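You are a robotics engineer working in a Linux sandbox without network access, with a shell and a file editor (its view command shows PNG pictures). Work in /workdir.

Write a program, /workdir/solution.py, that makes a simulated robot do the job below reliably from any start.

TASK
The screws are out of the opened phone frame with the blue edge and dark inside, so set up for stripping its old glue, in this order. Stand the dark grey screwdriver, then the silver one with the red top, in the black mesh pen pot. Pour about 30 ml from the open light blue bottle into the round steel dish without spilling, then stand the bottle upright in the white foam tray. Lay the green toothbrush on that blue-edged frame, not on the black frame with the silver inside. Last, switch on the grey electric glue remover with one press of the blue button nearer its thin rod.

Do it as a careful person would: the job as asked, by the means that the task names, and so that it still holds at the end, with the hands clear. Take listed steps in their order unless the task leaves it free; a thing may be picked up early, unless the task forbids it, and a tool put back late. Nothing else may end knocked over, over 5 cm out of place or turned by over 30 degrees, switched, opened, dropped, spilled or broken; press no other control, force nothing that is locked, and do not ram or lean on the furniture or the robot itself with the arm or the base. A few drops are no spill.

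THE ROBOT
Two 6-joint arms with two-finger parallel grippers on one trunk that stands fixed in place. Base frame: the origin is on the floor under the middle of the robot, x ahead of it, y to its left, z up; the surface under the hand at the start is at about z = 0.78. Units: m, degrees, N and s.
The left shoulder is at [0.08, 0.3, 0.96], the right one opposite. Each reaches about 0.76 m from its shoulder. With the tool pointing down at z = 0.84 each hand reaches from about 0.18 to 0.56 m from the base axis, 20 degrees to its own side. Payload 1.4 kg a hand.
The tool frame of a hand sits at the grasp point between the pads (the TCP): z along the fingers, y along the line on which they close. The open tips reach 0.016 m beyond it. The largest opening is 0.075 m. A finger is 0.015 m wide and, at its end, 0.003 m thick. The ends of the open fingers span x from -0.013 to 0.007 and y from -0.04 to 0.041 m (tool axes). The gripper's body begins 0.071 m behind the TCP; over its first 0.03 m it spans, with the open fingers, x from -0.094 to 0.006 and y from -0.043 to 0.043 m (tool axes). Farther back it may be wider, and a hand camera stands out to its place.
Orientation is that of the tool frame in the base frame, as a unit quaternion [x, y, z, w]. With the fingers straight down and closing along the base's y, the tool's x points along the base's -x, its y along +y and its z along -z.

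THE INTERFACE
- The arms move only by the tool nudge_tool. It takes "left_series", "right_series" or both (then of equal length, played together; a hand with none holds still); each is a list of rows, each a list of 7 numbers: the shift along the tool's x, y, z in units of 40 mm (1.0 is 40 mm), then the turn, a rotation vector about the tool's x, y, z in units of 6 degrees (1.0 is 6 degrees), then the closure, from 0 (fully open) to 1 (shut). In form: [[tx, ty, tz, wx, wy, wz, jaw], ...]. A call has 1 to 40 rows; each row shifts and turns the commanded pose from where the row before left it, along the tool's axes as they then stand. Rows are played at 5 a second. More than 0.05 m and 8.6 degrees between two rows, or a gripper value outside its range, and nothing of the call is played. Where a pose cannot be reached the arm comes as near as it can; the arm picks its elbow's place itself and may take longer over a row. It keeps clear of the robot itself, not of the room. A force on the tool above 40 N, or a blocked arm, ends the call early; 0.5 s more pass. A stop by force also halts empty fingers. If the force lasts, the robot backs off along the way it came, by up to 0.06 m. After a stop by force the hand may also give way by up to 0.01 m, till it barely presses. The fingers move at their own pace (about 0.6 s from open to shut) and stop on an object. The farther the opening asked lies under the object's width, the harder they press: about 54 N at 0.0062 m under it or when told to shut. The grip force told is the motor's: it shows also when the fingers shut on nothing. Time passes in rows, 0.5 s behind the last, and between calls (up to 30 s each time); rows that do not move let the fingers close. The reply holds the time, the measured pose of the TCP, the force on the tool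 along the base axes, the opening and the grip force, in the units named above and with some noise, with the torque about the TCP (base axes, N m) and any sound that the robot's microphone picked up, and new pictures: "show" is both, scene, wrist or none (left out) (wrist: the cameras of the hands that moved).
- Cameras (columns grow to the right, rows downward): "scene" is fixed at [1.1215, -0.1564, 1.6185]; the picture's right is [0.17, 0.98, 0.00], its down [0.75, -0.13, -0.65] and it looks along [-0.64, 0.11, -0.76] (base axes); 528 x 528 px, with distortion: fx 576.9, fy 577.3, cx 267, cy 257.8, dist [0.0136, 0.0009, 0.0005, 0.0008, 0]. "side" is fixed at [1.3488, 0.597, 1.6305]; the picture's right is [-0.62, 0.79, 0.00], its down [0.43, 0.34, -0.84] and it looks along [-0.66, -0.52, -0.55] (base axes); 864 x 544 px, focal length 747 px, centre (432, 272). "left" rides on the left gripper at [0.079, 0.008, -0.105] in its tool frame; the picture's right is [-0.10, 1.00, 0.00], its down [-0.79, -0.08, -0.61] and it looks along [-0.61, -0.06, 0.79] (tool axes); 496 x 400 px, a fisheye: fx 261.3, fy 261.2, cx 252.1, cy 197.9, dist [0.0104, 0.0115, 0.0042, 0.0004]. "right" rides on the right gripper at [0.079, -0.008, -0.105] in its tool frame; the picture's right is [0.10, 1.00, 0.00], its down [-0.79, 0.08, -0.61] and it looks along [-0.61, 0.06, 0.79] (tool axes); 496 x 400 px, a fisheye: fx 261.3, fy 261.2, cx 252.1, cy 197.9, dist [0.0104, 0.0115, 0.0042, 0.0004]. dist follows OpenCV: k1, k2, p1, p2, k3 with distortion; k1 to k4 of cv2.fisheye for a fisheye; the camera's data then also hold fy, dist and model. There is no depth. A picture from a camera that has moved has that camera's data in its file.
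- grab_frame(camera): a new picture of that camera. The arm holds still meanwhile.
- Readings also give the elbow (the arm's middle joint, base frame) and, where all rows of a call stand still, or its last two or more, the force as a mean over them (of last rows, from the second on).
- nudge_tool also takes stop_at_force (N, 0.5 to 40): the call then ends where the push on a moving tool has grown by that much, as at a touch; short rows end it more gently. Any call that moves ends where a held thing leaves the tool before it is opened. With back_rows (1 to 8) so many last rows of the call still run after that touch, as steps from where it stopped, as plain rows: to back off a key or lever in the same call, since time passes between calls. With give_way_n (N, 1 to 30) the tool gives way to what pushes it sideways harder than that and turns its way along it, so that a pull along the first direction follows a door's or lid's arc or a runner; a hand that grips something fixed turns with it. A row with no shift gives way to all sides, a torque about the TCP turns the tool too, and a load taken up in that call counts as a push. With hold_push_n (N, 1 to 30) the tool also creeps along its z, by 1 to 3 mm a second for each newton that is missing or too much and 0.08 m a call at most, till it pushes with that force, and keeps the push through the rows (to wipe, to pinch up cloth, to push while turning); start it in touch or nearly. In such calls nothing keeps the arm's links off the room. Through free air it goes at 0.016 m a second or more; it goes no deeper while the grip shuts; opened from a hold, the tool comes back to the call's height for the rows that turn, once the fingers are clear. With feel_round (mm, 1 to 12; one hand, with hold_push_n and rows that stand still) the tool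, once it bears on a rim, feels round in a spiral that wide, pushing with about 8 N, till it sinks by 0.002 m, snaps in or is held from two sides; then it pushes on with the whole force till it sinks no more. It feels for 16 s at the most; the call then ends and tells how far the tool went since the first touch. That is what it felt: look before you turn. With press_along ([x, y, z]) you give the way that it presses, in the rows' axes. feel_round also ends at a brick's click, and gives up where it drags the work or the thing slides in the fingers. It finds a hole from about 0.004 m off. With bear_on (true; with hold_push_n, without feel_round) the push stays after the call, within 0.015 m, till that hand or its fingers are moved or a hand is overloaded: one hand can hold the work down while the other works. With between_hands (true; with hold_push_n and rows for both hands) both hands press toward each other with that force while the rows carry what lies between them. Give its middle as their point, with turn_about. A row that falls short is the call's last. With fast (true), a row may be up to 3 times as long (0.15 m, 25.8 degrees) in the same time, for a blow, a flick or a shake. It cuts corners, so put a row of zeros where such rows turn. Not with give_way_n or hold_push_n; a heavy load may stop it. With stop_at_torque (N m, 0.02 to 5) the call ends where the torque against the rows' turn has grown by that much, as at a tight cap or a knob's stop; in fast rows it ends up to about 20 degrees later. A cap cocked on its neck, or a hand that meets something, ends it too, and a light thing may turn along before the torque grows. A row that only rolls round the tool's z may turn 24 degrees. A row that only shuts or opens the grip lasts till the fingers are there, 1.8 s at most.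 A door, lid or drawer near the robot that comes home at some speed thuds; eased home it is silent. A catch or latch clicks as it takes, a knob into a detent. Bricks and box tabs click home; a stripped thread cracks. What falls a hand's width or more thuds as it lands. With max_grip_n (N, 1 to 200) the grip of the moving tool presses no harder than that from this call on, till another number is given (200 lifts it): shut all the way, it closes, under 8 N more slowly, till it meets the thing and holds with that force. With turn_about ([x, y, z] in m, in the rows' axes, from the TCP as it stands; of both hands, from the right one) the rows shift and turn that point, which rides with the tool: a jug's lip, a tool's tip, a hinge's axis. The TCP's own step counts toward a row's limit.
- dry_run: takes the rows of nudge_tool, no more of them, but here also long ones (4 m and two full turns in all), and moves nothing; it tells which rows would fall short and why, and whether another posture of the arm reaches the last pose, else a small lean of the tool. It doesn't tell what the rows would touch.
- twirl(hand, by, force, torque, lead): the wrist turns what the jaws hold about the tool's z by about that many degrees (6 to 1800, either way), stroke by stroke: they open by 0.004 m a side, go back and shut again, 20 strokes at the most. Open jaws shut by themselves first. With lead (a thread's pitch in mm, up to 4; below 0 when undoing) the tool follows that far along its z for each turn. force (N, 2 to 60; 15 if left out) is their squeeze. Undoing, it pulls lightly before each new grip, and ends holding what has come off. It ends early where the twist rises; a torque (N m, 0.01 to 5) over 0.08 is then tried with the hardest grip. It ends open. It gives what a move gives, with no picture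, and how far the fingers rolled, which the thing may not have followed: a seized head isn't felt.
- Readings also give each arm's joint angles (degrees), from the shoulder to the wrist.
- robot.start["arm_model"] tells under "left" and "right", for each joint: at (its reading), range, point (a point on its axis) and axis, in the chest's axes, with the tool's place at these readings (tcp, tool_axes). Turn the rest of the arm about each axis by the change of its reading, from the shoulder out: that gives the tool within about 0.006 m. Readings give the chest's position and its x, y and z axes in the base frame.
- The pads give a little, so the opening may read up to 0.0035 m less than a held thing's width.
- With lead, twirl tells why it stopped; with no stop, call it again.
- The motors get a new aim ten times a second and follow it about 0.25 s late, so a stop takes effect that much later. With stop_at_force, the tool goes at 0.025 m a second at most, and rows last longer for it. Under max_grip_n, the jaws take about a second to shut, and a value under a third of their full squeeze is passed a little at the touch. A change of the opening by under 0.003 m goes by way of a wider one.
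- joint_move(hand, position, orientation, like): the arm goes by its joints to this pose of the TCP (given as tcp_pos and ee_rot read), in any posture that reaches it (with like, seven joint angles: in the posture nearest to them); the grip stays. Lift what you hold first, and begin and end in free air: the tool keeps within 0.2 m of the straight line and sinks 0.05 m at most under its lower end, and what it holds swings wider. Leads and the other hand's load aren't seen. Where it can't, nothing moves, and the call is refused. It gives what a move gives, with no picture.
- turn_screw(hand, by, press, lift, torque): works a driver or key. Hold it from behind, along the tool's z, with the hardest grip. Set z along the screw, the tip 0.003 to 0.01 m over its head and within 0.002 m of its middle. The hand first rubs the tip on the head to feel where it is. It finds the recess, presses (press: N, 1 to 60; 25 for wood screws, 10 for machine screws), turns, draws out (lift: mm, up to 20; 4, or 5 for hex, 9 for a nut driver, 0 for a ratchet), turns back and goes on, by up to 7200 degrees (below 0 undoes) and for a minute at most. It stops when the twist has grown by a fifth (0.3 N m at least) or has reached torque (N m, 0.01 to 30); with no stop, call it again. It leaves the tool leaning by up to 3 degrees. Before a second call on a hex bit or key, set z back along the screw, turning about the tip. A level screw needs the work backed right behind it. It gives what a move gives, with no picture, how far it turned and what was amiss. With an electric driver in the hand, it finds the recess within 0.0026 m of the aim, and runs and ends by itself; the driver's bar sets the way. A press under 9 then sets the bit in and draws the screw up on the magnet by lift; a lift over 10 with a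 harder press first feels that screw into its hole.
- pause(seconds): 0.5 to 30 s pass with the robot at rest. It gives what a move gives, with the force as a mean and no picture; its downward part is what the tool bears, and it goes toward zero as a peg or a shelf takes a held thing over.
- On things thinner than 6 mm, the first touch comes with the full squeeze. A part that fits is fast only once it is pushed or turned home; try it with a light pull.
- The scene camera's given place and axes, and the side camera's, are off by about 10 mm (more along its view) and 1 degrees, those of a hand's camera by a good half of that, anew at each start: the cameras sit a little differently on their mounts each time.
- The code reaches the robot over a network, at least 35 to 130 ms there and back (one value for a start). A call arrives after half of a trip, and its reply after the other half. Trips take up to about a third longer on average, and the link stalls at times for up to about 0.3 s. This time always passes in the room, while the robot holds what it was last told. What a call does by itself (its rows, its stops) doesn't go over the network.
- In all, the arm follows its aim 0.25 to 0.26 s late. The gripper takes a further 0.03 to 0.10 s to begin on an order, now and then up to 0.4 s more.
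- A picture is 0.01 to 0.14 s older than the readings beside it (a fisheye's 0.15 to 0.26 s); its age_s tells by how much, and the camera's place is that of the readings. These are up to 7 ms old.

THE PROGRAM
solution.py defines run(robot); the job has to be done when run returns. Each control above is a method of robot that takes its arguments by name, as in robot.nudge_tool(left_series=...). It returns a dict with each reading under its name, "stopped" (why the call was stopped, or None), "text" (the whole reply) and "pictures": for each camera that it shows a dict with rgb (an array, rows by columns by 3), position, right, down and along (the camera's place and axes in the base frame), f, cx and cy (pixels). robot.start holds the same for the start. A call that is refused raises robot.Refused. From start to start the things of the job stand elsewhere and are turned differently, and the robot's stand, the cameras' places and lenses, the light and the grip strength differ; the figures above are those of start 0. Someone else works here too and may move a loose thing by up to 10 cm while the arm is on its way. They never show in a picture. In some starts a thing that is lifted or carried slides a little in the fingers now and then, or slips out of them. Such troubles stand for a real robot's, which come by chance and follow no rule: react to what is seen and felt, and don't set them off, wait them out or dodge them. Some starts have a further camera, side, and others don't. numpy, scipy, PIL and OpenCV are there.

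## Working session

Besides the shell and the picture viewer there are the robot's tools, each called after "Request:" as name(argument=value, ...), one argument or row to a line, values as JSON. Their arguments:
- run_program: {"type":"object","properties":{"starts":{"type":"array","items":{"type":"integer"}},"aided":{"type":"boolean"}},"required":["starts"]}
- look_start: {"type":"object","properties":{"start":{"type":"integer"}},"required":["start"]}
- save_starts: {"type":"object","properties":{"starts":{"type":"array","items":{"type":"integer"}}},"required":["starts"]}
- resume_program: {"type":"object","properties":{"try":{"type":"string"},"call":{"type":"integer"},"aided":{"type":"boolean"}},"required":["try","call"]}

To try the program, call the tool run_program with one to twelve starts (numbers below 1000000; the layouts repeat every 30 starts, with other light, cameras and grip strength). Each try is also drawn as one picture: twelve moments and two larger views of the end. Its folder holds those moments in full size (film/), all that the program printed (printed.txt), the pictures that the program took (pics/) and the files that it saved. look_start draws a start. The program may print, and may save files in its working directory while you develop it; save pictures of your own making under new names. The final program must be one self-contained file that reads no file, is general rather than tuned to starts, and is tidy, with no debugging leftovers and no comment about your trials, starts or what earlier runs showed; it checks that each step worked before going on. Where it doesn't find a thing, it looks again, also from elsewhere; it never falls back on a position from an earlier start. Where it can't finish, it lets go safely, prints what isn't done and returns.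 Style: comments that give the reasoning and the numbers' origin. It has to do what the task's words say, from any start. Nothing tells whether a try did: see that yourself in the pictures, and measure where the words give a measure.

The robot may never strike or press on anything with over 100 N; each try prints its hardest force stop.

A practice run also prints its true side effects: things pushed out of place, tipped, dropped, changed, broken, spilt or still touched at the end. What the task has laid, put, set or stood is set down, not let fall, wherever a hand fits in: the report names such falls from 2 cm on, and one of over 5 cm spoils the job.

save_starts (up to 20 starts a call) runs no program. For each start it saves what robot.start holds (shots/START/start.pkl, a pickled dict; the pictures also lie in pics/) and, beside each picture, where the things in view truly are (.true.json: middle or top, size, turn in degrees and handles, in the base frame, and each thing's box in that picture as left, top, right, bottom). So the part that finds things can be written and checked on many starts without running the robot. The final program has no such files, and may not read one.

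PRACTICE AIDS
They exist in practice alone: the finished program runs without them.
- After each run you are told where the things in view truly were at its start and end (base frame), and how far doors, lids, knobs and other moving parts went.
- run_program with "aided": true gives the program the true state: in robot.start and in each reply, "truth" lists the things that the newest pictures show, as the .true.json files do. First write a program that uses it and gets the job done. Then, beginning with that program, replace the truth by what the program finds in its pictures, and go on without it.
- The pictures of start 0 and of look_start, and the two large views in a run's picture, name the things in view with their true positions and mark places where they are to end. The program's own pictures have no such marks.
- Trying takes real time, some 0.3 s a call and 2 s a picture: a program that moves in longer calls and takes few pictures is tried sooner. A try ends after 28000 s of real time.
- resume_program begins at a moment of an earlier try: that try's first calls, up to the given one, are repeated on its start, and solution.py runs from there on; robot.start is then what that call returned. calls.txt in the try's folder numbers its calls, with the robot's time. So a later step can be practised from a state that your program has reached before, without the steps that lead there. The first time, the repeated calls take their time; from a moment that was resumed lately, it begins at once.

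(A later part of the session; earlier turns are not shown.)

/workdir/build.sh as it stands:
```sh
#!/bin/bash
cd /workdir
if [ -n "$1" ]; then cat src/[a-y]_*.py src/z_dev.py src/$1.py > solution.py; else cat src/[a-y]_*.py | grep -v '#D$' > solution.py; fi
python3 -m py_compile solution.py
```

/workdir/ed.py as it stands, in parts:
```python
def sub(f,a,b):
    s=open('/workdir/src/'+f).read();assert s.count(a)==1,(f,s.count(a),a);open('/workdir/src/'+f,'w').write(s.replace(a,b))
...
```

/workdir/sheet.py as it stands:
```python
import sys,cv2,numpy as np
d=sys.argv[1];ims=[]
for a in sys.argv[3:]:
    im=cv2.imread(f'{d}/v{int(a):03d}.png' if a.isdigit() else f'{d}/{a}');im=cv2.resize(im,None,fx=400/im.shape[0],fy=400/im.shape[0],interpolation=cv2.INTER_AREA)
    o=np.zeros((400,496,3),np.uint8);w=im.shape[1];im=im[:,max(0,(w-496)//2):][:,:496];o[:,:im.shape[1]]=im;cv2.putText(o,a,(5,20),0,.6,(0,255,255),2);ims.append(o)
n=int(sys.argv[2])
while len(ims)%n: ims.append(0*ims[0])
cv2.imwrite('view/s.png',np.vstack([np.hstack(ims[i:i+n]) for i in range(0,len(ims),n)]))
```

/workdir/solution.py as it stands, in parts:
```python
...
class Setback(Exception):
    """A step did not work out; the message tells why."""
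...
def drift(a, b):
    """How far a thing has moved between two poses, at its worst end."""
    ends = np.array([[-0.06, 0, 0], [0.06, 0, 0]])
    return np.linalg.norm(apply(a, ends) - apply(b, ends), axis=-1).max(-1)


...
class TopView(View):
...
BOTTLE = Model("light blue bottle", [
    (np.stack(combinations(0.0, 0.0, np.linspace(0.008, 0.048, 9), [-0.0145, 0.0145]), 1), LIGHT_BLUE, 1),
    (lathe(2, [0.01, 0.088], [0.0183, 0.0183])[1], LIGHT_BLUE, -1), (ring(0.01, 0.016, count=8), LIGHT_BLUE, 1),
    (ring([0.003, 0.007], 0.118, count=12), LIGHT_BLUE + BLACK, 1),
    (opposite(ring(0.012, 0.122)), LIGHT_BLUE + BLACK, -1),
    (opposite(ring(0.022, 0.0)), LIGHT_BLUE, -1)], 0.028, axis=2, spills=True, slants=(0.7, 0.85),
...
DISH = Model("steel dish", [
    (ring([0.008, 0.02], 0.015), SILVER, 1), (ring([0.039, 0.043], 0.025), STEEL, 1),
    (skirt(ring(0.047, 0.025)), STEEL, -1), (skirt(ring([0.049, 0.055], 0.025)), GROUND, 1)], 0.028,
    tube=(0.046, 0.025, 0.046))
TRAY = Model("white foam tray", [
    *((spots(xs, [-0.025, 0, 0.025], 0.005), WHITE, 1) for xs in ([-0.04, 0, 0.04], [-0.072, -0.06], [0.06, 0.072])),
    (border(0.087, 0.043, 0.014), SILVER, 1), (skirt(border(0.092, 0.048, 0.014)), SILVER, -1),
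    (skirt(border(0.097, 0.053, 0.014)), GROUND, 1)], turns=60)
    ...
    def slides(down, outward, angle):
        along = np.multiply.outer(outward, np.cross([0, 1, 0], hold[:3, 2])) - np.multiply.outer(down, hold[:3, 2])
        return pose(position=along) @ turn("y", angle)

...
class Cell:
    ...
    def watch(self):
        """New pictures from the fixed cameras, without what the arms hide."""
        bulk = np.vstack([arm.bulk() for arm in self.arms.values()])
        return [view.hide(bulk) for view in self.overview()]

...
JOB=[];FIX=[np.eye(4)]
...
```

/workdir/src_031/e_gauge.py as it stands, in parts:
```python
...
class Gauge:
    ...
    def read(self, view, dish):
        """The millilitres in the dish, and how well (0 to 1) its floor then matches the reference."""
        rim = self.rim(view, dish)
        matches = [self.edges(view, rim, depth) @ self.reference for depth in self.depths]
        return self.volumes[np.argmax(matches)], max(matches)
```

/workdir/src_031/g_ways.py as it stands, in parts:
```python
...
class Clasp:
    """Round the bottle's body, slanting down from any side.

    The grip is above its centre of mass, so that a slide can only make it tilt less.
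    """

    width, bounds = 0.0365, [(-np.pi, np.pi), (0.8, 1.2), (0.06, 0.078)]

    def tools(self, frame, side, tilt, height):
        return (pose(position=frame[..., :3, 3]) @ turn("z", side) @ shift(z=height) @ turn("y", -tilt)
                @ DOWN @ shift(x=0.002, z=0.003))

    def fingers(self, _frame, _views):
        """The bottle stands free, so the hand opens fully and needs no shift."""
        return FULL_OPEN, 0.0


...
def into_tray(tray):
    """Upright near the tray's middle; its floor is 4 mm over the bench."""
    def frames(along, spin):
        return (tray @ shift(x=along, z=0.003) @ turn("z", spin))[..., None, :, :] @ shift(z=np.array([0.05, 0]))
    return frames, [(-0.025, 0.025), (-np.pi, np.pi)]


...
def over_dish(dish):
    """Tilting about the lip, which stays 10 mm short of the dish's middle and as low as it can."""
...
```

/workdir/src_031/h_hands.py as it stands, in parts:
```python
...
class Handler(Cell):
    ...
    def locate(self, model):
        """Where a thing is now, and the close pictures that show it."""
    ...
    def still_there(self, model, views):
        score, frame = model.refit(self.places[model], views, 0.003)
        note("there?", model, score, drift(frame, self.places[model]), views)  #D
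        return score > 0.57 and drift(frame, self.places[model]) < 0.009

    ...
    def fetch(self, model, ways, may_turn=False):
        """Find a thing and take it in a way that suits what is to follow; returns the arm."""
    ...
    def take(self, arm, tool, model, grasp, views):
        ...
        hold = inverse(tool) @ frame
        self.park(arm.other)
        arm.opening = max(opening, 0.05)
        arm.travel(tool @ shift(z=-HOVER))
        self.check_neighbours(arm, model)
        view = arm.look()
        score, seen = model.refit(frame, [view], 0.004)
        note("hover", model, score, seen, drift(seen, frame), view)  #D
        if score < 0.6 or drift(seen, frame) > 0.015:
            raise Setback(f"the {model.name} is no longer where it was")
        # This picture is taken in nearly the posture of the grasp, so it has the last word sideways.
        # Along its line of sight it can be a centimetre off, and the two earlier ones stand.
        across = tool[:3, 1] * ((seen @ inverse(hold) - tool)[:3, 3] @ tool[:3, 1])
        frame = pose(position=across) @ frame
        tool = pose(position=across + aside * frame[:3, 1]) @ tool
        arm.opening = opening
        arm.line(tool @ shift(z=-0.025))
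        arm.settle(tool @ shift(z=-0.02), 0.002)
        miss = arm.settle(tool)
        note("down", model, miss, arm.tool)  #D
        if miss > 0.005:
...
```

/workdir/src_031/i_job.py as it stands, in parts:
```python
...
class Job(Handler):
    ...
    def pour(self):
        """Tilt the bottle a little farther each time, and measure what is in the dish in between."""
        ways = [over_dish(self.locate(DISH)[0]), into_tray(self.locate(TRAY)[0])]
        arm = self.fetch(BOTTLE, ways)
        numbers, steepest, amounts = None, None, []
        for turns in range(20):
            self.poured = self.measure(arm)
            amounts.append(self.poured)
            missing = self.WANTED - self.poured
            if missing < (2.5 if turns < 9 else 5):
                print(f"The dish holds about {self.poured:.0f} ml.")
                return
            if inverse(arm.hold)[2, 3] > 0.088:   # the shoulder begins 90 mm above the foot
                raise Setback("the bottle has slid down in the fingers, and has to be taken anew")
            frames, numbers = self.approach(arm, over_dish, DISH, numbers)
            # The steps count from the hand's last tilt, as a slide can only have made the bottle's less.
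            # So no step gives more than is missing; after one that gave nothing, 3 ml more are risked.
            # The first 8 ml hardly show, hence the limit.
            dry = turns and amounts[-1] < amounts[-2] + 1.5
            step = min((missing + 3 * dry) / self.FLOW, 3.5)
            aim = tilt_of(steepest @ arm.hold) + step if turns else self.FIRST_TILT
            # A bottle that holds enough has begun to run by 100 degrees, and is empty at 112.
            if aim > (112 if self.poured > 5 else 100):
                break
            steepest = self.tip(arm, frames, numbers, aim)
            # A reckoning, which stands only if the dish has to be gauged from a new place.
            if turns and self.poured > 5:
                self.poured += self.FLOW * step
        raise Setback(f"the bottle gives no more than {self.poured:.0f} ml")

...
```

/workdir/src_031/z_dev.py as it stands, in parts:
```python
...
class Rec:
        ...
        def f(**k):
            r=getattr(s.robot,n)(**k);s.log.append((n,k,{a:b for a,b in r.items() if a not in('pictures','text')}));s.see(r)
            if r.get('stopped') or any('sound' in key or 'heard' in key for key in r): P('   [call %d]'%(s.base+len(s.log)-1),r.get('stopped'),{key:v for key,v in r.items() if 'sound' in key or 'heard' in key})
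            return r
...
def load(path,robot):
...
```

```bash
cd /workdir; cat > t_sl5.py <<'E'
import re,glob,pickle,numpy as np
from scipy.spatial.transform import Rotation as R
for d in sorted(glob.glob('runs/02[6-9]_start*')+glob.glob('runs/03*_start*')):
    try: log=pickle.load(open(d+'/log.pkl','rb'))
    except Exception: continue
    ser=[];a0=None
    for i,(n,k,r) in enumerate(log):
        b=[t for t in r.get('truth') or [] if t.get('name')=='alcohol bottle' and 'centre' in t]
        if not b: continue
        b=b[0]
        for s in('left','right'):
            if s+'_tcp_pos' in r and .03<r[s+'_grip_width']<.038 and r[s+'_grip_force']>20 and np.linalg.norm(np.subtract(r[s+'_tcp_pos'],b['centre']))<.06:
                M=R.from_quat(r[s+'_ee_rot']).as_matrix()
                if b.get('tilt',0)<6:
                    up=M[2];a0=np.degrees(np.arctan2(up[0],up[2]))
                elif b['tilt']>30 and a0 is not None:
                    A=np.radians(a0+np.arange(-25,25,.1));t=np.degrees(np.arccos(M[2,0]*np.sin(A)+M[2,2]*np.cos(A)))
                    j=abs(t-b['tilt']).argmin();sl=np.gradient(t,.1)[j]
                    if abs(sl)>.6: ser.append((i,np.sign(sl)*(np.degrees(A[j])-a0),b['tilt'],r[s+'_grip_width']))
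    if len(ser)<3: continue
    ser=np.array(ser);out=[]
    for j in range(1,len(ser)):
        if ser[j,3]!=ser[j-1,3] and abs(ser[j,1]-ser[j-1,1])>1.2 or abs(ser[j,1]-ser[j-1,1])>2.6: out.append('%d:%+.1f(t%d)'%(ser[j,0],ser[j,1]-ser[j-1,1],ser[j,2]))
    if out: print(d[5:],'n',len(ser),'total %+.1f'%(ser[-1,1]-ser[0,1]),*out)
E
python3 t_sl5.py
```

```text
026_start21 n 55 total -2.3 151:-2.9(t46)
026_start26 n 45 total +4.5 130:-3.8(t47) 136:+5.1(t49) 140:+2.6(t52)
026_start27 n 70 total -4.4 139:-1.6(t68) 151:+1.4(t50) 169:-3.1(t50)
026_start28 n 49 total -7.9 141:-7.6(t46)
026_start29 n 70 total -17.0 120:-4.0(t45) 124:-3.5(t42) 165:-5.0(t82)
027_start15 n 89 total -6.9 361:-4.5(t42)
027_start19 n 60 total -0.1 230:-3.5(t49)
027_start2 n 37 total +1.1 171:-3.2(t50) 197:+3.8(t50)
027_start26 n 47 total -0.7 210:-3.1(t49) 229:+4.2(t51)
027_start27 n 746 total -6.2 193:-5.9(t50) 200:-5.2(t65) 315:-1.8(t47) 338:-2.8(t64) 370:-2.8(t47) 414:-5.3(t62) 527:+26.0(t50) 700:-3.7(t67) 815:-2.8(t48) 832:+2.7(t49) 921:+6.7(t50) 974:-8.0(t43) 1018:-5.4(t49) 1075:-4.2(t46) 1139:-4.9(t49) 1278:+28.4(t52) 1283:-2.9(t69) 1414:-4.8(t36) 1419:+3.7(t47)
027_start9 n 54 total -0.4 212:-4.9(t52) 233:+5.8(t53)
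028_start30 n 119 total -1.2 166:-3.3(t47) 218:-4.8(t47) 271:-4.4(t43) 292:-2.2(t65) 313:-4.0(t42) 369:+21.9(t47) 386:-2.8(t46)
028_start31 n 60 total -0.1 206:+1.7(t48) 235:+3.7(t43) 241:-3.7(t48)
028_start35 n 52 total -3.7 233:-2.7(t78) 304:+1.3(t48)
028_start36 n 159 total -16.2 182:-3.5(t47) 266:-2.3(t48) 294:-3.5(t45) 310:-3.5(t45) 325:-1.8(t47) 333:-2.1(t65) 402:-3.2(t46)
028_start44 n 98 total -11.6 210:-4.6(t40) 228:-3.4(t47) 276:-3.8(t44) 289:-3.3(t80) 328:+3.9(t49)
029_start45 n 74 total -10.6 574:-4.2(t43) 579:-3.7(t45)
029_start46 n 102 total -12.3 311:-3.5(t49) 346:-2.9(t45)
029_start51 n 69 total -9.7 219:-6.5(t49)
029_start53 n 81 total +4.2 251:-1.3(t49) 315:-4.2(t49) 339:+7.3(t43)
029_start54 n 78 total -11.5 179:-2.7(t48) 209:-3.0(t46) 223:-3.7(t47)
029_start55 n 72 total -6.7 304:-1.8(t43)
029_start57 n 111 total -10.0 230:-2.9(t46) 276:-3.0(t46)
030_start45 n 92 total -10.0 208:-2.9(t49)
030_start80 n 56 total +0.9 227:+1.2(t90)
032_start101 n 61 total -0.5 167:-12.0(t50) 183:+8.9(t31) 184:+2.7(t31) 186:-12.1(t50) 201:+9.6(t31) 204:-12.3(t49) 221:+11.3(t31) 227:-11.5(t50) 242:+11.1(t31)
032_start103 n 82 total -4.2 156:-3.1(t63) 175:-5.5(t63)
032_start91 n 51 total -0.3 168:-3.5(t50)
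032_start96 n 40 total -1.0 168:-3.8(t49) 173:+3.4(t51) 217:+1.2(t91)
```

```bash
cd /workdir; cat > t_sl6.py <<'E'
exec(open('t_sl5.py').read().split("    if len(ser)<3")[0]+'''
    if len(ser)<3: continue
    ser=np.array(ser);tips=[];cur=[]
    for row in ser:
        if row[2]>72: cur.append(row)
        elif cur: tips.append(np.array(cur));cur=[]
    v=[t[:,1][-4:].mean() for t in tips];dv=np.diff(v)
    if len(dv) and abs(dv).max()>1.3: print(d[5:],*['%+.1f(t%d)'%(x,t[:,2].max()) for x,t in zip(dv,tips[1:])])
    ALL.extend(dv)
''',globals().update(ALL=[]) or globals())
A=np.array(ALL);print(len(A),(A<-1.5).sum(),(A>1.5).sum())
E
python3 t_sl6.py | cut -c1-260
```

```text
026_start26 -1.2(t83) +1.5(t87) +0.3(t90)
026_start27 -0.4(t83) +0.3(t87) +0.1(t91) -1.8(t90) +0.4(t92)
026_start29 +0.2(t84) -1.5(t86) -8.5(t82) +0.0(t86) -4.8(t85)
027_start15 -2.1(t77) -0.5(t80) +0.3(t84) +0.1(t87) -4.7(t85) -0.6(t87) -0.1(t91)
027_start2 -2.8(t87) +3.5(t91)
027_start26 -0.4(t87) -2.1(t89) +2.5(t92)
027_start27 -11.3(t77) +0.1(t81) +0.0(t83) -0.5(t86) +0.8(t90) -3.4(t88) +0.0(t89) -2.7(t88) +0.8(t88) -3.5(t86) -0.8(t86) -4.2(t83) +0.7(t83) -0.2(t83) +0.0(t84) +23.6(t77) -0.3(t78) +0.1(t79) +0.1(t80) -0.9(t80) +0.3(t81) +0.4(t82) -0.6(t83) -3.0(t81) +0.2(t
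027_start9 +0.5(t89) +0.1(t91) -3.9(t91) +3.4(t91)
028_start30 -0.6(t84) -4.8(t83) -0.4(t86) -6.5(t84) -3.5(t84) +1.2(t88) +21.1(t90)
028_start35 -2.3(t83) +0.4(t87) -0.1(t90)
028_start36 -2.8(t84) -0.4(t87) -1.7(t89) -2.6(t88) -10.3(t81) +3.4(t86) -0.5(t88) -1.9(t89) -0.6(t90)
028_start44 -2.5(t83) +0.7(t87) -6.3(t84) -2.9(t85) +4.5(t88) -0.4(t89)
029_start45 -0.4(t87) -0.3(t90) -2.5(t89) +0.5(t91) -8.4(t83)
029_start46 -2.5(t85) +0.4(t89) -2.0(t89) -4.7(t86) -1.9(t86) -2.4(t86) -0.7(t87) +0.1(t89)
029_start51 -0.4(t86) -5.7(t84) -0.5(t87) -2.3(t88) -0.2(t90)
029_start53 -0.2(t85) -0.6(t82) -0.4(t85) +0.9(t89) -2.9(t91)
029_start54 -2.8(t84) +0.6(t88) -4.3(t87) -4.2(t86) -1.1(t88) -0.3(t90)
029_start55 -2.7(t82) -3.7(t82) -0.2(t86) -0.3(t89) -0.2(t90)
029_start57 -0.6(t86) +0.2(t90) -2.1(t89) -4.0(t87) -0.1(t89) -4.0(t87) +0.3(t89) -0.0(t91)
030_start45 -2.5(t81) -0.3(t84) +0.4(t88) -2.6(t89) -4.3(t87) +0.0(t89) -0.3(t90)
032_start103 -2.6(t78) -0.1(t81) -0.4(t84) -0.5(t87) +0.4(t91) +2.7(t94)
216 50 10
```

```bash
cd /workdir; awk '/checkpoint 6/,0' runs/032_start96/out.txt | cut -c1-170 | head -40; python3 - <<'E'
import pickle
log=pickle.load(open('/workdir/runs/032_start96/log.pkl','rb'))
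for i in (0,len(log)-1):
    for t in log[i][2].get('truth') or []:
        if t['name'] in('cleaning toothbrush','blue phone frame'): print(i,t)
E
python3 sheet.py runs/032_start96 3 103 106 109
```

```text
== checkpoint 6 call 248 rss 426
 252  158 1193 locate blue-edged phone frame 0.8824 (426.5 -110.6 780.0 |148) <v094 right> <v095 right>
 257  162 1215 locate green toothbrush 0.9673 (518.7 172.7 786.0 |-54) <v096 left> <v097 left>
 258  165 1224 plan green toothbrush left 1.0648 [0.418 0.427 0.304 0.733 0.08 ]
 258  165 1225 plan green toothbrush right -11.0000 [ 0.204 -0.511  0.183  0.631  0.044]
 261  166 1235 near pen pot 0.2582 0.6525 0.0013
 262  166 1238 hover green toothbrush 0.9352 (520.9 170.2 786.0 |-54) 0.0033 <v098 left>
 267  166 1243 down green toothbrush 0.0010 (514.5 175.4 798.6 |126)
   [truth] cleaning toothbrush [0.528, 0.168, 0.786] -> [0.525, 0.165, 0.786] -58.0 3 call 268
 269  166 1248 shut green toothbrush 0.0122 <v099 left>
   [held] 270 err [ 5. -3. -0.] tilt 2 0.7 w 0.0122
   [held] 271 err [ 5. -3. -0.] tilt 2 0.7 w 0.0122
 271  166 1252 hold green toothbrush 0.0122 <v100 left> (1.0 0.0 13.5 |180)
 271  167 1254 way green toothbrush left 1.4072 [0.698 0.08 ]
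   [held] 272 err [ 8. -1.  1.] tilt 2 0.5 w 0.0122
 274  168 1271 near pen pot 0.1912 0.6437 0.0016
   [held] 276 err [ 8. -0.  2.] tilt 2 0.4 w 0.0122
 276  168 1275 hold green toothbrush 0.0122 <v101 left> (1.0 0.0 13.5 |180)
 278  169 1278 there? blue-edged phone frame 0.8901 0.0080 <v102 left> <v103 scene> <v104 side>
   [held] 285 err [8. 0. 1.] tilt 2 0.3 w 0.0122
 285  169 1291 put green toothbrush 0.0013 0.0122 <v105 left>
 287  169 1294 there? blue-edged phone frame 0.8615 0.0089 <v106 left> <v107 scene> <v108 side>
 293  171 1312 rests green toothbrush 0.9158 (424.5 -110.1 797.0 |-30) 0.8432 (424.1 -110.6 780.0 |149) [-0.    -0.001] <v109 right>
== checkpoint 7 call 293 rss 426
 297  175 1329 locate glue remover 0.9605 (454.4 -213.3 780.0 |4) <v110 right> <v111 right>
 297  175 1329 display 1.0000
 298  175 1332 plan left -10.2641 [ 1.297  0.344 -0.29 ]
 298  176 1333 plan right 2.4653 [-1.07  -0.195  0.254]
 301  176 1340 near pen pot 0.2904 0.6513 0.0011
 302  176 1343 hover glue remover 0.9835 (454.9 -212.4 780.0 |4) 0.0011 <v112 right>
 308  176 1350 press 0.0020 [-0.     0.001  0.004] [2.2, -1.4, 1.3]
 309  176 1351 press 0.0040 [0.    0.001 0.003] [0.4, -1.0, 2.3]
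 310  176 1352 press 0.0060 [ 0. -0. -0.] [-3.7, -0.8, 1.2]
 311  176 1353 press 0.0080 [ 0.001  0.    -0.002] [1.8, 0.1, 2.0]
 312  176 1354 press 0.0100 [ 0.     0.001 -0.003] [0.2, 0.3, 1.6]
   [call 313] None {'heard': 'click'}
 313  176 1355 press 0.0120 [ 0.     0.    -0.004] [3.9, 0.0, 1.6]
 318  180 1378 locate glue remover 0.9763 (454.3 -213.6 780.0 |4) <v113 right> <v114 right>
 318  180 1378 display 0.4259
== end rss 426
0 {'name': 'cleaning toothbrush', 'centre': [0.528, 0.168, 0.786], 'size': [0.188, 0.019, 0.011], 'yaw': -56.0, 'tilt': 0, 'foot_top_z': [0.78, 0.791]}
0 {'name': 'blue phone frame', 'centre': [0.448, -0.13, 0.786], 'size': [0.075, 0.162, 0.009], 'yaw': -123.0, 'tilt': 0, 'foot_top_z': [0.782, 0.791]}
321 {'name': 'cleaning toothbrush', 'centre': [0.428, -0.116, 0.795], 'size': [0.188, 0.019, 0.011], 'yaw': -31.0, 'tilt': 0, 'foot_top_z': [0.789, 0.801]}
321 {'name': 'blue phone frame', 'centre': [0.448, -0.13, 0.786], 'size': [0.075, 0.162, 0.009], 'yaw': -123.0, 'tilt': 0, 'foot_top_z': [0.782, 0.791]}
```

View /workdir/view/s.png

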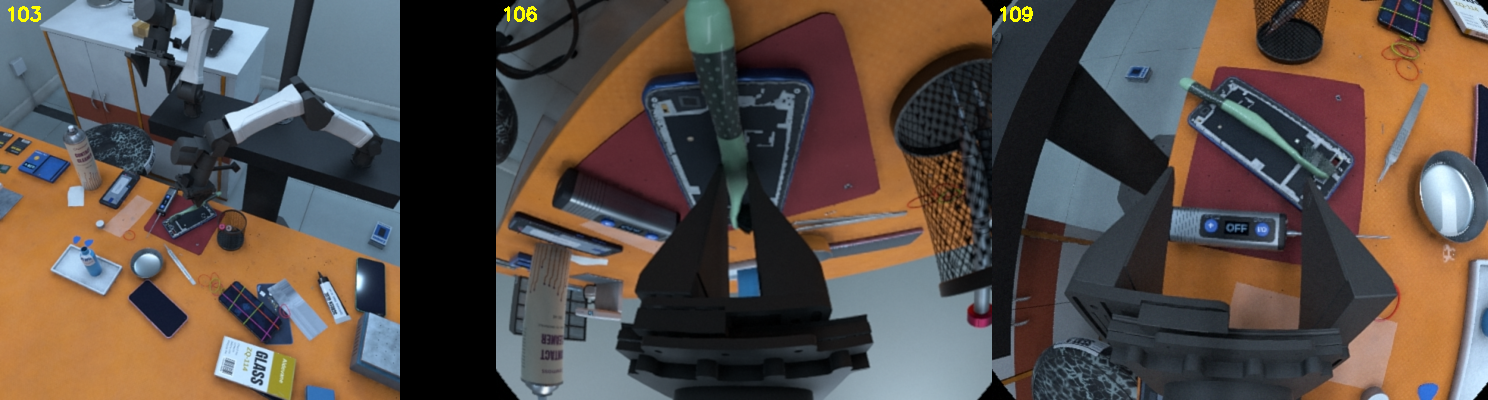

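```bash
cd /workdir; cat src/f_cell.py; cat src/z_res.py; cat ed.py
```

```text
# ---------------------------------------------------------------------------
# Getting to know the bench
# ---------------------------------------------------------------------------

class Cell:
    """The robot at its bench: both arms, the calibration and the obstacles."""

    def __init__(self, robot):
        self.robot, self.room = robot, Room()
        self.survey = Survey({side: Chain(robot.start, side) for side in SIDES})
        self.arms = {side: Arm(robot, side, self.survey, self.room) for side in SIDES}
        self.arms["left"].other, self.arms["right"].other = self.arms["right"], self.arms["left"]
        self.fixed = [camera for camera in ("scene", "side") if camera in robot.start["pictures"]]

    def overview(self):
        """New pictures from the fixed cameras."""
        return [self.survey.place(View(camera, self.robot.grab_frame(camera=camera)["pictures"][camera]))
                for camera in self.fixed]

    def park(self, arm):
        if apart(arm.tool, arm.rest) > 0.03:
            arm.travel(arm.rest)

    def rise(self, arm):
        """Leave the start posture. Nothing is known of the bench yet, so the way is upward."""
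        rest, straight = arm.chain.backward(arm.rest), arm.chain.backward(shift(z=0.04) @ arm.tool)
        # A tightly folded arm has its camera against itself: it leans back as a whole and stretches its wrist.
        folded = arm.q + np.radians([[0, -12, 0, 0, 0, 0], [0, -12, 0, -15, 0, 0]])
        for first in (straight[None], folded):
            # The elbow has to open before the wrist bends.
            path = np.vstack([first, np.r_[rest[:3], min(first[-1, 3], rest[3]), rest[4:]], rest])
            if not np.isnan(path).any() and arm.allowed(path):
                return arm.drive(path)
        self.park(arm)

    def look_round(self, arm, count):
        """Take pictures of the bench from postures as unlike each other as possible."""
        survey = self.survey
        mine = [view for view in survey.views if view.camera == arm.side]
        tried = [np.nan_to_num(arm.chain.backward(view.tool)) for view in mine]
        size = 2500
        tools = (shift(*arm.chain.base[:2]) @ turn("z", arm.random.uniform(-1.3, 1.3, size))
                 @ shift(x=arm.random.uniform(0.25, 0.55, size), z=BENCH + arm.random.uniform(0.14, 0.36, size))
                 @ turn("y", -arm.random.uniform(-0.1, 0.7, size)) @ turn("x", arm.random.uniform(-0.45, 0.45, size))
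                 @ DOWN @ turn("z", arm.random.uniform(-1.6, 1.6, size)))
        q = arm.chain.backward(tools)
        good = arm.slack(q) > 0.12
        good[good] = arm.gap(q[good], FULL_OPEN) > 0.035
        tools, q = tools[good], q[good]
        # How many of the marks near this arm each picture would show, within 0.45 m and 45 degrees.
        marks = survey.marks[np.linalg.norm(survey.marks - arm.chain.base, axis=1) < 0.72]
        lines = apply(inverse(tools @ inverse(mine[0].tool) @ mine[0].frame), marks)
        far = np.linalg.norm(lines, axis=-1)
        shown = ((far < 0.45) & (lines[..., 2] > 0.7 * far) & (lines[..., 1] < 0)).sum(1)
        good = shown >= np.percentile(shown, 60)
        tools, q, chosen = tools[good], q[good], []
        for _ in range(count):
            unlike = np.linalg.norm((q[:, None] - np.array(tried)) * [1.3, 1.3, 1, 1, 1.3, 0.7], axis=-1).min(1)
            chosen.append(unlike.argmax())
            tried.append(q[chosen[-1]])
        arm.opening, views = FULL_OPEN, []
        while chosen:
            nearest = min(chosen, key=lambda k: abs(q[k] - arm.q).max())
            chosen.remove(nearest)
            arm.travel(tools[nearest])
            views.append(survey.add(arm.look()))
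        return views

    def get_bearings(self):
        """Calibrate the cameras and the arms, and map the obstacles."""
        pictures = self.robot.start["pictures"]
        for arm in self.arms.values():
            self.rise(arm)
        for view in self.overview():
            self.survey.add(view)
        for side, arm in self.arms.items():
            told = pose(Rotation.from_quat(self.robot.start[side + "_ee_rot"]).as_matrix(),
                        self.robot.start[side + "_tcp_pos"])
            self.survey.add(View(side, pictures[side], told, self.robot.start[side + "_grip_width"]))
        for side, arm in self.arms.items():
            self.look_round(arm, 4)             # above everything that could stand there
            self.room.carve(self.survey.views)
            self.look_round(arm, 3)             # lower, now that the obstacles are known
            self.survey.find_tips([view for view in self.survey.views if view.camera == side][1:])
            self.park(arm)
        self.room.carve(self.survey.views)

    def watch(self):
        """New pictures from the fixed cameras, without what the arms hide."""
        bulk = np.vstack([arm.bulk() for arm in self.arms.values()])
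        return [view.hide(bulk) for view in self.overview()]

    def viewpoint(self, arms, point, slant, leeway=1.1, far=0.19, avoid=()):
        """An arm and its pose for a close view of a point: `slant` off the vertical, unlike those in `avoid`."""
        options = []
        for size, reach in ((1500, (1, 1.6)), (20000, (1, 1.6)), (20000, (1.4, 2.0)), (20000, (1.9, 2.6))):
            for arm in arms:
                draw = arm.random.uniform
                slants = draw(max(slant - leeway, 0), min(slant + leeway, 1.1), size * (12 if arm.thing else 1))[:60000]
                swing, roll = draw(-np.pi, np.pi, (2, len(slants)))
                ray, away = turn("z", swing) @ turn("y", slants), far * draw(*reach, len(slants))
                # The point is to lie in the picture's upper half, clear of the fingers and beside any load.
                beside = draw(0.45, 0.6, len(slants)) * np.sign(draw(-1, 1, len(slants))) * bool(arm.thing)
                tools = (pose(position=point) @ ray @ shift(z=away) @ turn("z", roll)
                         @ DOWN @ turn("x", beside) @ turn("y", 0.36) @ shift(-0.079, 0, 0.105))
                q = arm.chain.backward(tools)
                cost = (abs(slants - slant) + 4 * away + 0.1 * abs(q - arm.q).max(1) + 0.3 * bool(arm.thing)
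                        + 6 * np.max([0 * away] + [ray[:, :3, 2] @ unit(view.eye - point) - 0.8 for view in avoid], 0))
                good = np.flatnonzero((arm.slack(q) > 0.08) & (arm.lean(tools) < SAFE_TILT))
                good = good[np.argsort(cost[good])[:600]]
                good = good[arm.gap(q[good], None if arm.thing else FULL_OPEN) > 0.03] if len(good) else good
                options += [(cost[k], arm, tools[k]) for k in good[:1]]
            if options:
                return min(options, key=lambda option: option[0])[1:]
        raise Setback("no hand can get a close view")

    def peek(self, point, slant=0.0, **options):
        """A close picture of a point, by whichever hand has the better view."""
        with self.room.wary():
            low = [arm for arm in self.arms.values() if arm.gap(arm.q) < 0.01]
        for arm in low:
            self.park(arm)
        with self.room.wary():
            arm, tool = self.viewpoint(self.arms.values(), point, slant, **options)
            self.park(arm.other)
            if not arm.thing:
                arm.opening = FULL_OPEN
            arm.travel(tool)
        return self.survey.tie(arm.look())
def exp(robot):
    job=load('/workdir/runs/020_start5/ck_4.pkl',robot)
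    for m in (BOTTLE,):
        job.room.tubes.pop(m.name,None)
        views=job.survey.views
        job.remember(m,m.find(views,TopView(views,m.level,*job.EXTENT))[0][1]); note(m,job.places[m])
    job.work(STEPS[4:])
def sub(f,a,b):
    s=open('/workdir/src/'+f).read();assert s.count(a)==1,(f,s.count(a),a);open('/workdir/src/'+f,'w').write(s.replace(a,b))
def between(f,a,b,new):
    s=open('/workdir/src/'+f).read();i=s.index(a);j=s.index(b,i) if b else len(s);open('/workdir/src/'+f,'w').write(s[:i]+new+s[j:])
```

```bash
cd /workdir; PYTHONPATH=. python3 - <<'E'
from ed import *
sub('h_hands.py','''        if score < 0.6 or drift(seen, frame) > 0.015:
            raise Setback(f"the {model.name} is no longer where it was")
        # This picture is taken in nearly the posture of the grasp, so it has the last word sideways.
        # Along its line of sight it can be a centimetre off, and the two earlier ones stand.
''','''        # This picture is taken in nearly the posture of the grasp, so it has the last word sideways. Along its
        # line of sight it can be 2 cm off: there the earlier ones stand, and the fixed cameras settle a doubt.
        if score < 0.6 or (drift(seen, frame) > 0.015 and not self.still_there(model, self.watch())):
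            raise Setback(f"the {model.name} is no longer where it was")
''')
sub('i_job.py','''            # The steps count from the hand's last tilt, as a slide can only have made the bottle's less.
''','''            # The steps count from the hand's last tilt, as the weight of a sliding bottle lessens its own.
''')
sub('g_ways.py','''    The grip is above its centre of mass, so that a slide can only make it tilt less.
''','''    The grip is above its centre of mass, so that its weight turns it back upright if it slides.
''')
E
cat > src/z_res.py <<'E'
def exp(robot):
    job=load('/workdir/runs/032_start104/ck_4.pkl',robot);JOB.append(job)
    job.fetch(BOTTLE,[over_dish(job.locate(DISH)[0]), into_tray(job.locate(TRAY)[0])])
    print('taken')
E
./build.sh z_res; grep -c . solution.py
```

```text
1988
```

Request:
resume_program(
  try="032_start104",
  call=160,
  aided=true,
)

```text
start 104: the program ran to its end; ended at 387 s after 29 calls; force stops 0; side effects: alcohol is still touched; picture: runs/033_start104/film.png
truly, at the start (base frame, m): grey precision screwdriver middle [0.395, 0.164, 0.787], turned 125.0 degrees; pen pot middle [0.462, 0.027, 0.829], turned 85.0 degrees; silver precision screwdriver middle [0.486, 0.262, 0.786], turned -148.0 degrees; alcohol bottle middle [0.624, -0.321, 0.841], turned -12.0 degrees; steel screw dish middle [0.608, -0.178, 0.792], turned -86.0 degrees; foam screen tray top [0.72, -0.32, 0.784], turned -90.0 degrees; cleaning toothbrush middle [0.528, 0.168, 0.786], turned -56.0 degrees; blue phone frame middle [0.448, -0.13, 0.786], turned -123.0 degrees; glue remover power button middle [0.454, -0.221, 0.807], slid to -0.0 (shut 0.0, open 0.002); glue remover speed button middle [0.413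, -0.223, 0.807], slid to -0.0 (shut 0.0, open 0.002); electric glue remover middle [0.421, -0.223, 0.794], turned 3.0 degrees; black phone frame middle [0.433, -0.394, 0.784], turned -90.0 degrees; screen glue tube middle [0.517, 0.316, 0.79], turned -138.0 degrees; peeled screen film middle [0.511, -0.313, 0.78], its own corners [[0.436, -0.267, 0.78], [0.428, -0.333, 0.78], [0.588, -0.365, 0.78], [0.591, -0.293, 0.781]], 100% lying open; phone middle [0.445, 0.41, 0.784], turned -82.0 degrees; silver screwdriver swivel top middle [0.544, 0.297, 0.789], turned to -0.0 degrees (shut 0.0, open 360.0)
truly, at the end (base frame, m): grey precision screwdriver middle [0.473, 0.026, 0.832], turned 178.0 degrees; pen pot middle [0.463, 0.027, 0.829], turned 85.0 degrees; silver precision screwdriver middle [0.464, 0.013, 0.838], turned 178.0 degrees; alcohol bottle middle [0.618, -0.321, 0.901], turned -12.0 degrees; steel screw dish middle [0.608, -0.178, 0.792], turned -86.0 degrees; foam screen tray top [0.72, -0.32, 0.784], turned -90.0 degrees; cleaning toothbrush middle [0.527, 0.163, 0.786], turned -66.0 degrees; blue phone frame middle [0.448, -0.13, 0.786], turned -123.0 degrees; glue remover power button middle [0.454, -0.221, 0.807], slid to -0.0 (shut 0.0, open 0.002); alcohol bottle cap middle [0.58, -0.37, 0.788], turned -90.0 degrees; opening pick middle [0.643, -0.369, 0.78], turned 60.0 degrees; red rubber band middle [0.573, -0.273, 0.781]; steel contact pin middle [0.568, -0.273, 0.781], turned -95.0 degrees; opening pick middle [0.652, -0.409, 0.78], turned -70.0 degrees; foam screen tray middle [0.72, -0.32, 0.787], turned -90.0 degrees; peeled screen film middle [0.511, -0.313, 0.78], its own corners [[0.436, -0.267, 0.78], [0.428, -0.333, 0.78], [0.588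, -0.365, 0.78], [0.591, -0.293, 0.781]], 100% lying open
truly, parts that move: glue remover power button slides from 0 (shut) to 2 (open) mm: -0 at the start, -0 to -0 on the way, -0 at the end; glue remover speed button slides from 0 (shut) to 2 (open) mm: -0 at the start, -0 to -0 on the way, -0 at the end; silver screwdriver swivel top turns from 0 (shut) to 360 (open) degrees: -0 at the start, -1.8 to -0 on the way, -1.4 at the end; glue remover rod turns from 0 (shut) to 360 (open) degrees: 0 at the start, 0 to 0 on the way, 0 at the end; contact cleaner spray button slides from 0 (shut) to 2 (open) mm: -0 at the start, -0 to -0 on the way, -0 at the end; grey screwdriver swivel top turns from 0 (shut) to 360 (open) degrees: -0 at the start, -6.5 to -0 on the way, -6.3 at the end; screen heater dial turns from 0 (shut) to 180 (open) degrees: 0 at the start, 0 to 0 on the way, 0 at the end; screen heater switch turns from -9 (shut) to 9 (open) degrees: -9 at the start, -9 to -9 on the way, -9 at the end
taken
```

```bash
cd /workdir; cut -c1-160 runs/033_start104/out.txt; grep -n "truth\]" runs/032_start104/out.txt | cut -c1-200
```

```text
 165    5  420 locate steel dish 0.9125 (594.1 -176.4 780.0 |0) <v001 right> <v002 right>
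 169    9  438 locate white foam tray 0.9895 (707.9 -318.5 780.0 |-89) <v003 right> <v004 right>
 173   11  452 locate light blue bottle 0.9506 (613.7 -320.1 780.0 |0) <v005 right> <v006 right>
 174   11  455 plan light blue bottle left -11.0000 [ 0.017  0.956  1.043  0.064 -0.119  2.538 -0.15   0.086 -0.007  1.566]
 174   23  466 plan light blue bottle right 0.5164 [ 0.786 -0.531  1.034  0.078 -1.42   1.043 -0.357  0.083 -0.019  1.342]
 176   23  478 hover light blue bottle 0.8867 (597.8 -311.3 780.0 |0) 0.0181 <v007 right>
 178   23  480 there? light blue bottle 0.9262 0.0001 <v008 scene> <v009 side>
 185   23  486 down light blue bottle 0.0008 (615.0 -321.5 853.6 |149)
 187   23  491 shut light blue bottle 0.0352 <v010 right>
   [held] 188 err [-4.  5.  9.] tilt 3 2.4 w 0.0352
   [held] 189 err [-5.  4.  9.] tilt 2 2.3 w 0.0352
 189   23  498 hold light blue bottle 0.0352 <v011 right> (64.0 0.0 35.8 |131)
 189   23  498 slide 0.6752 (-1.0 0.0 -2.6 |0) -0.4951
== end rss 392
54:   [truth] silver precision screwdriver [0.486, 0.262, 0.786] -> [0.488, 0.258, 0.786] -148.0 10 call 137
55:   [truth] cleaning toothbrush [0.528, 0.168, 0.786] -> [0.527, 0.163, 0.786] -66.0 0 call 137
```

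```bash
cd /workdir; ./build.sh z_full
```

```text
(no output)
```

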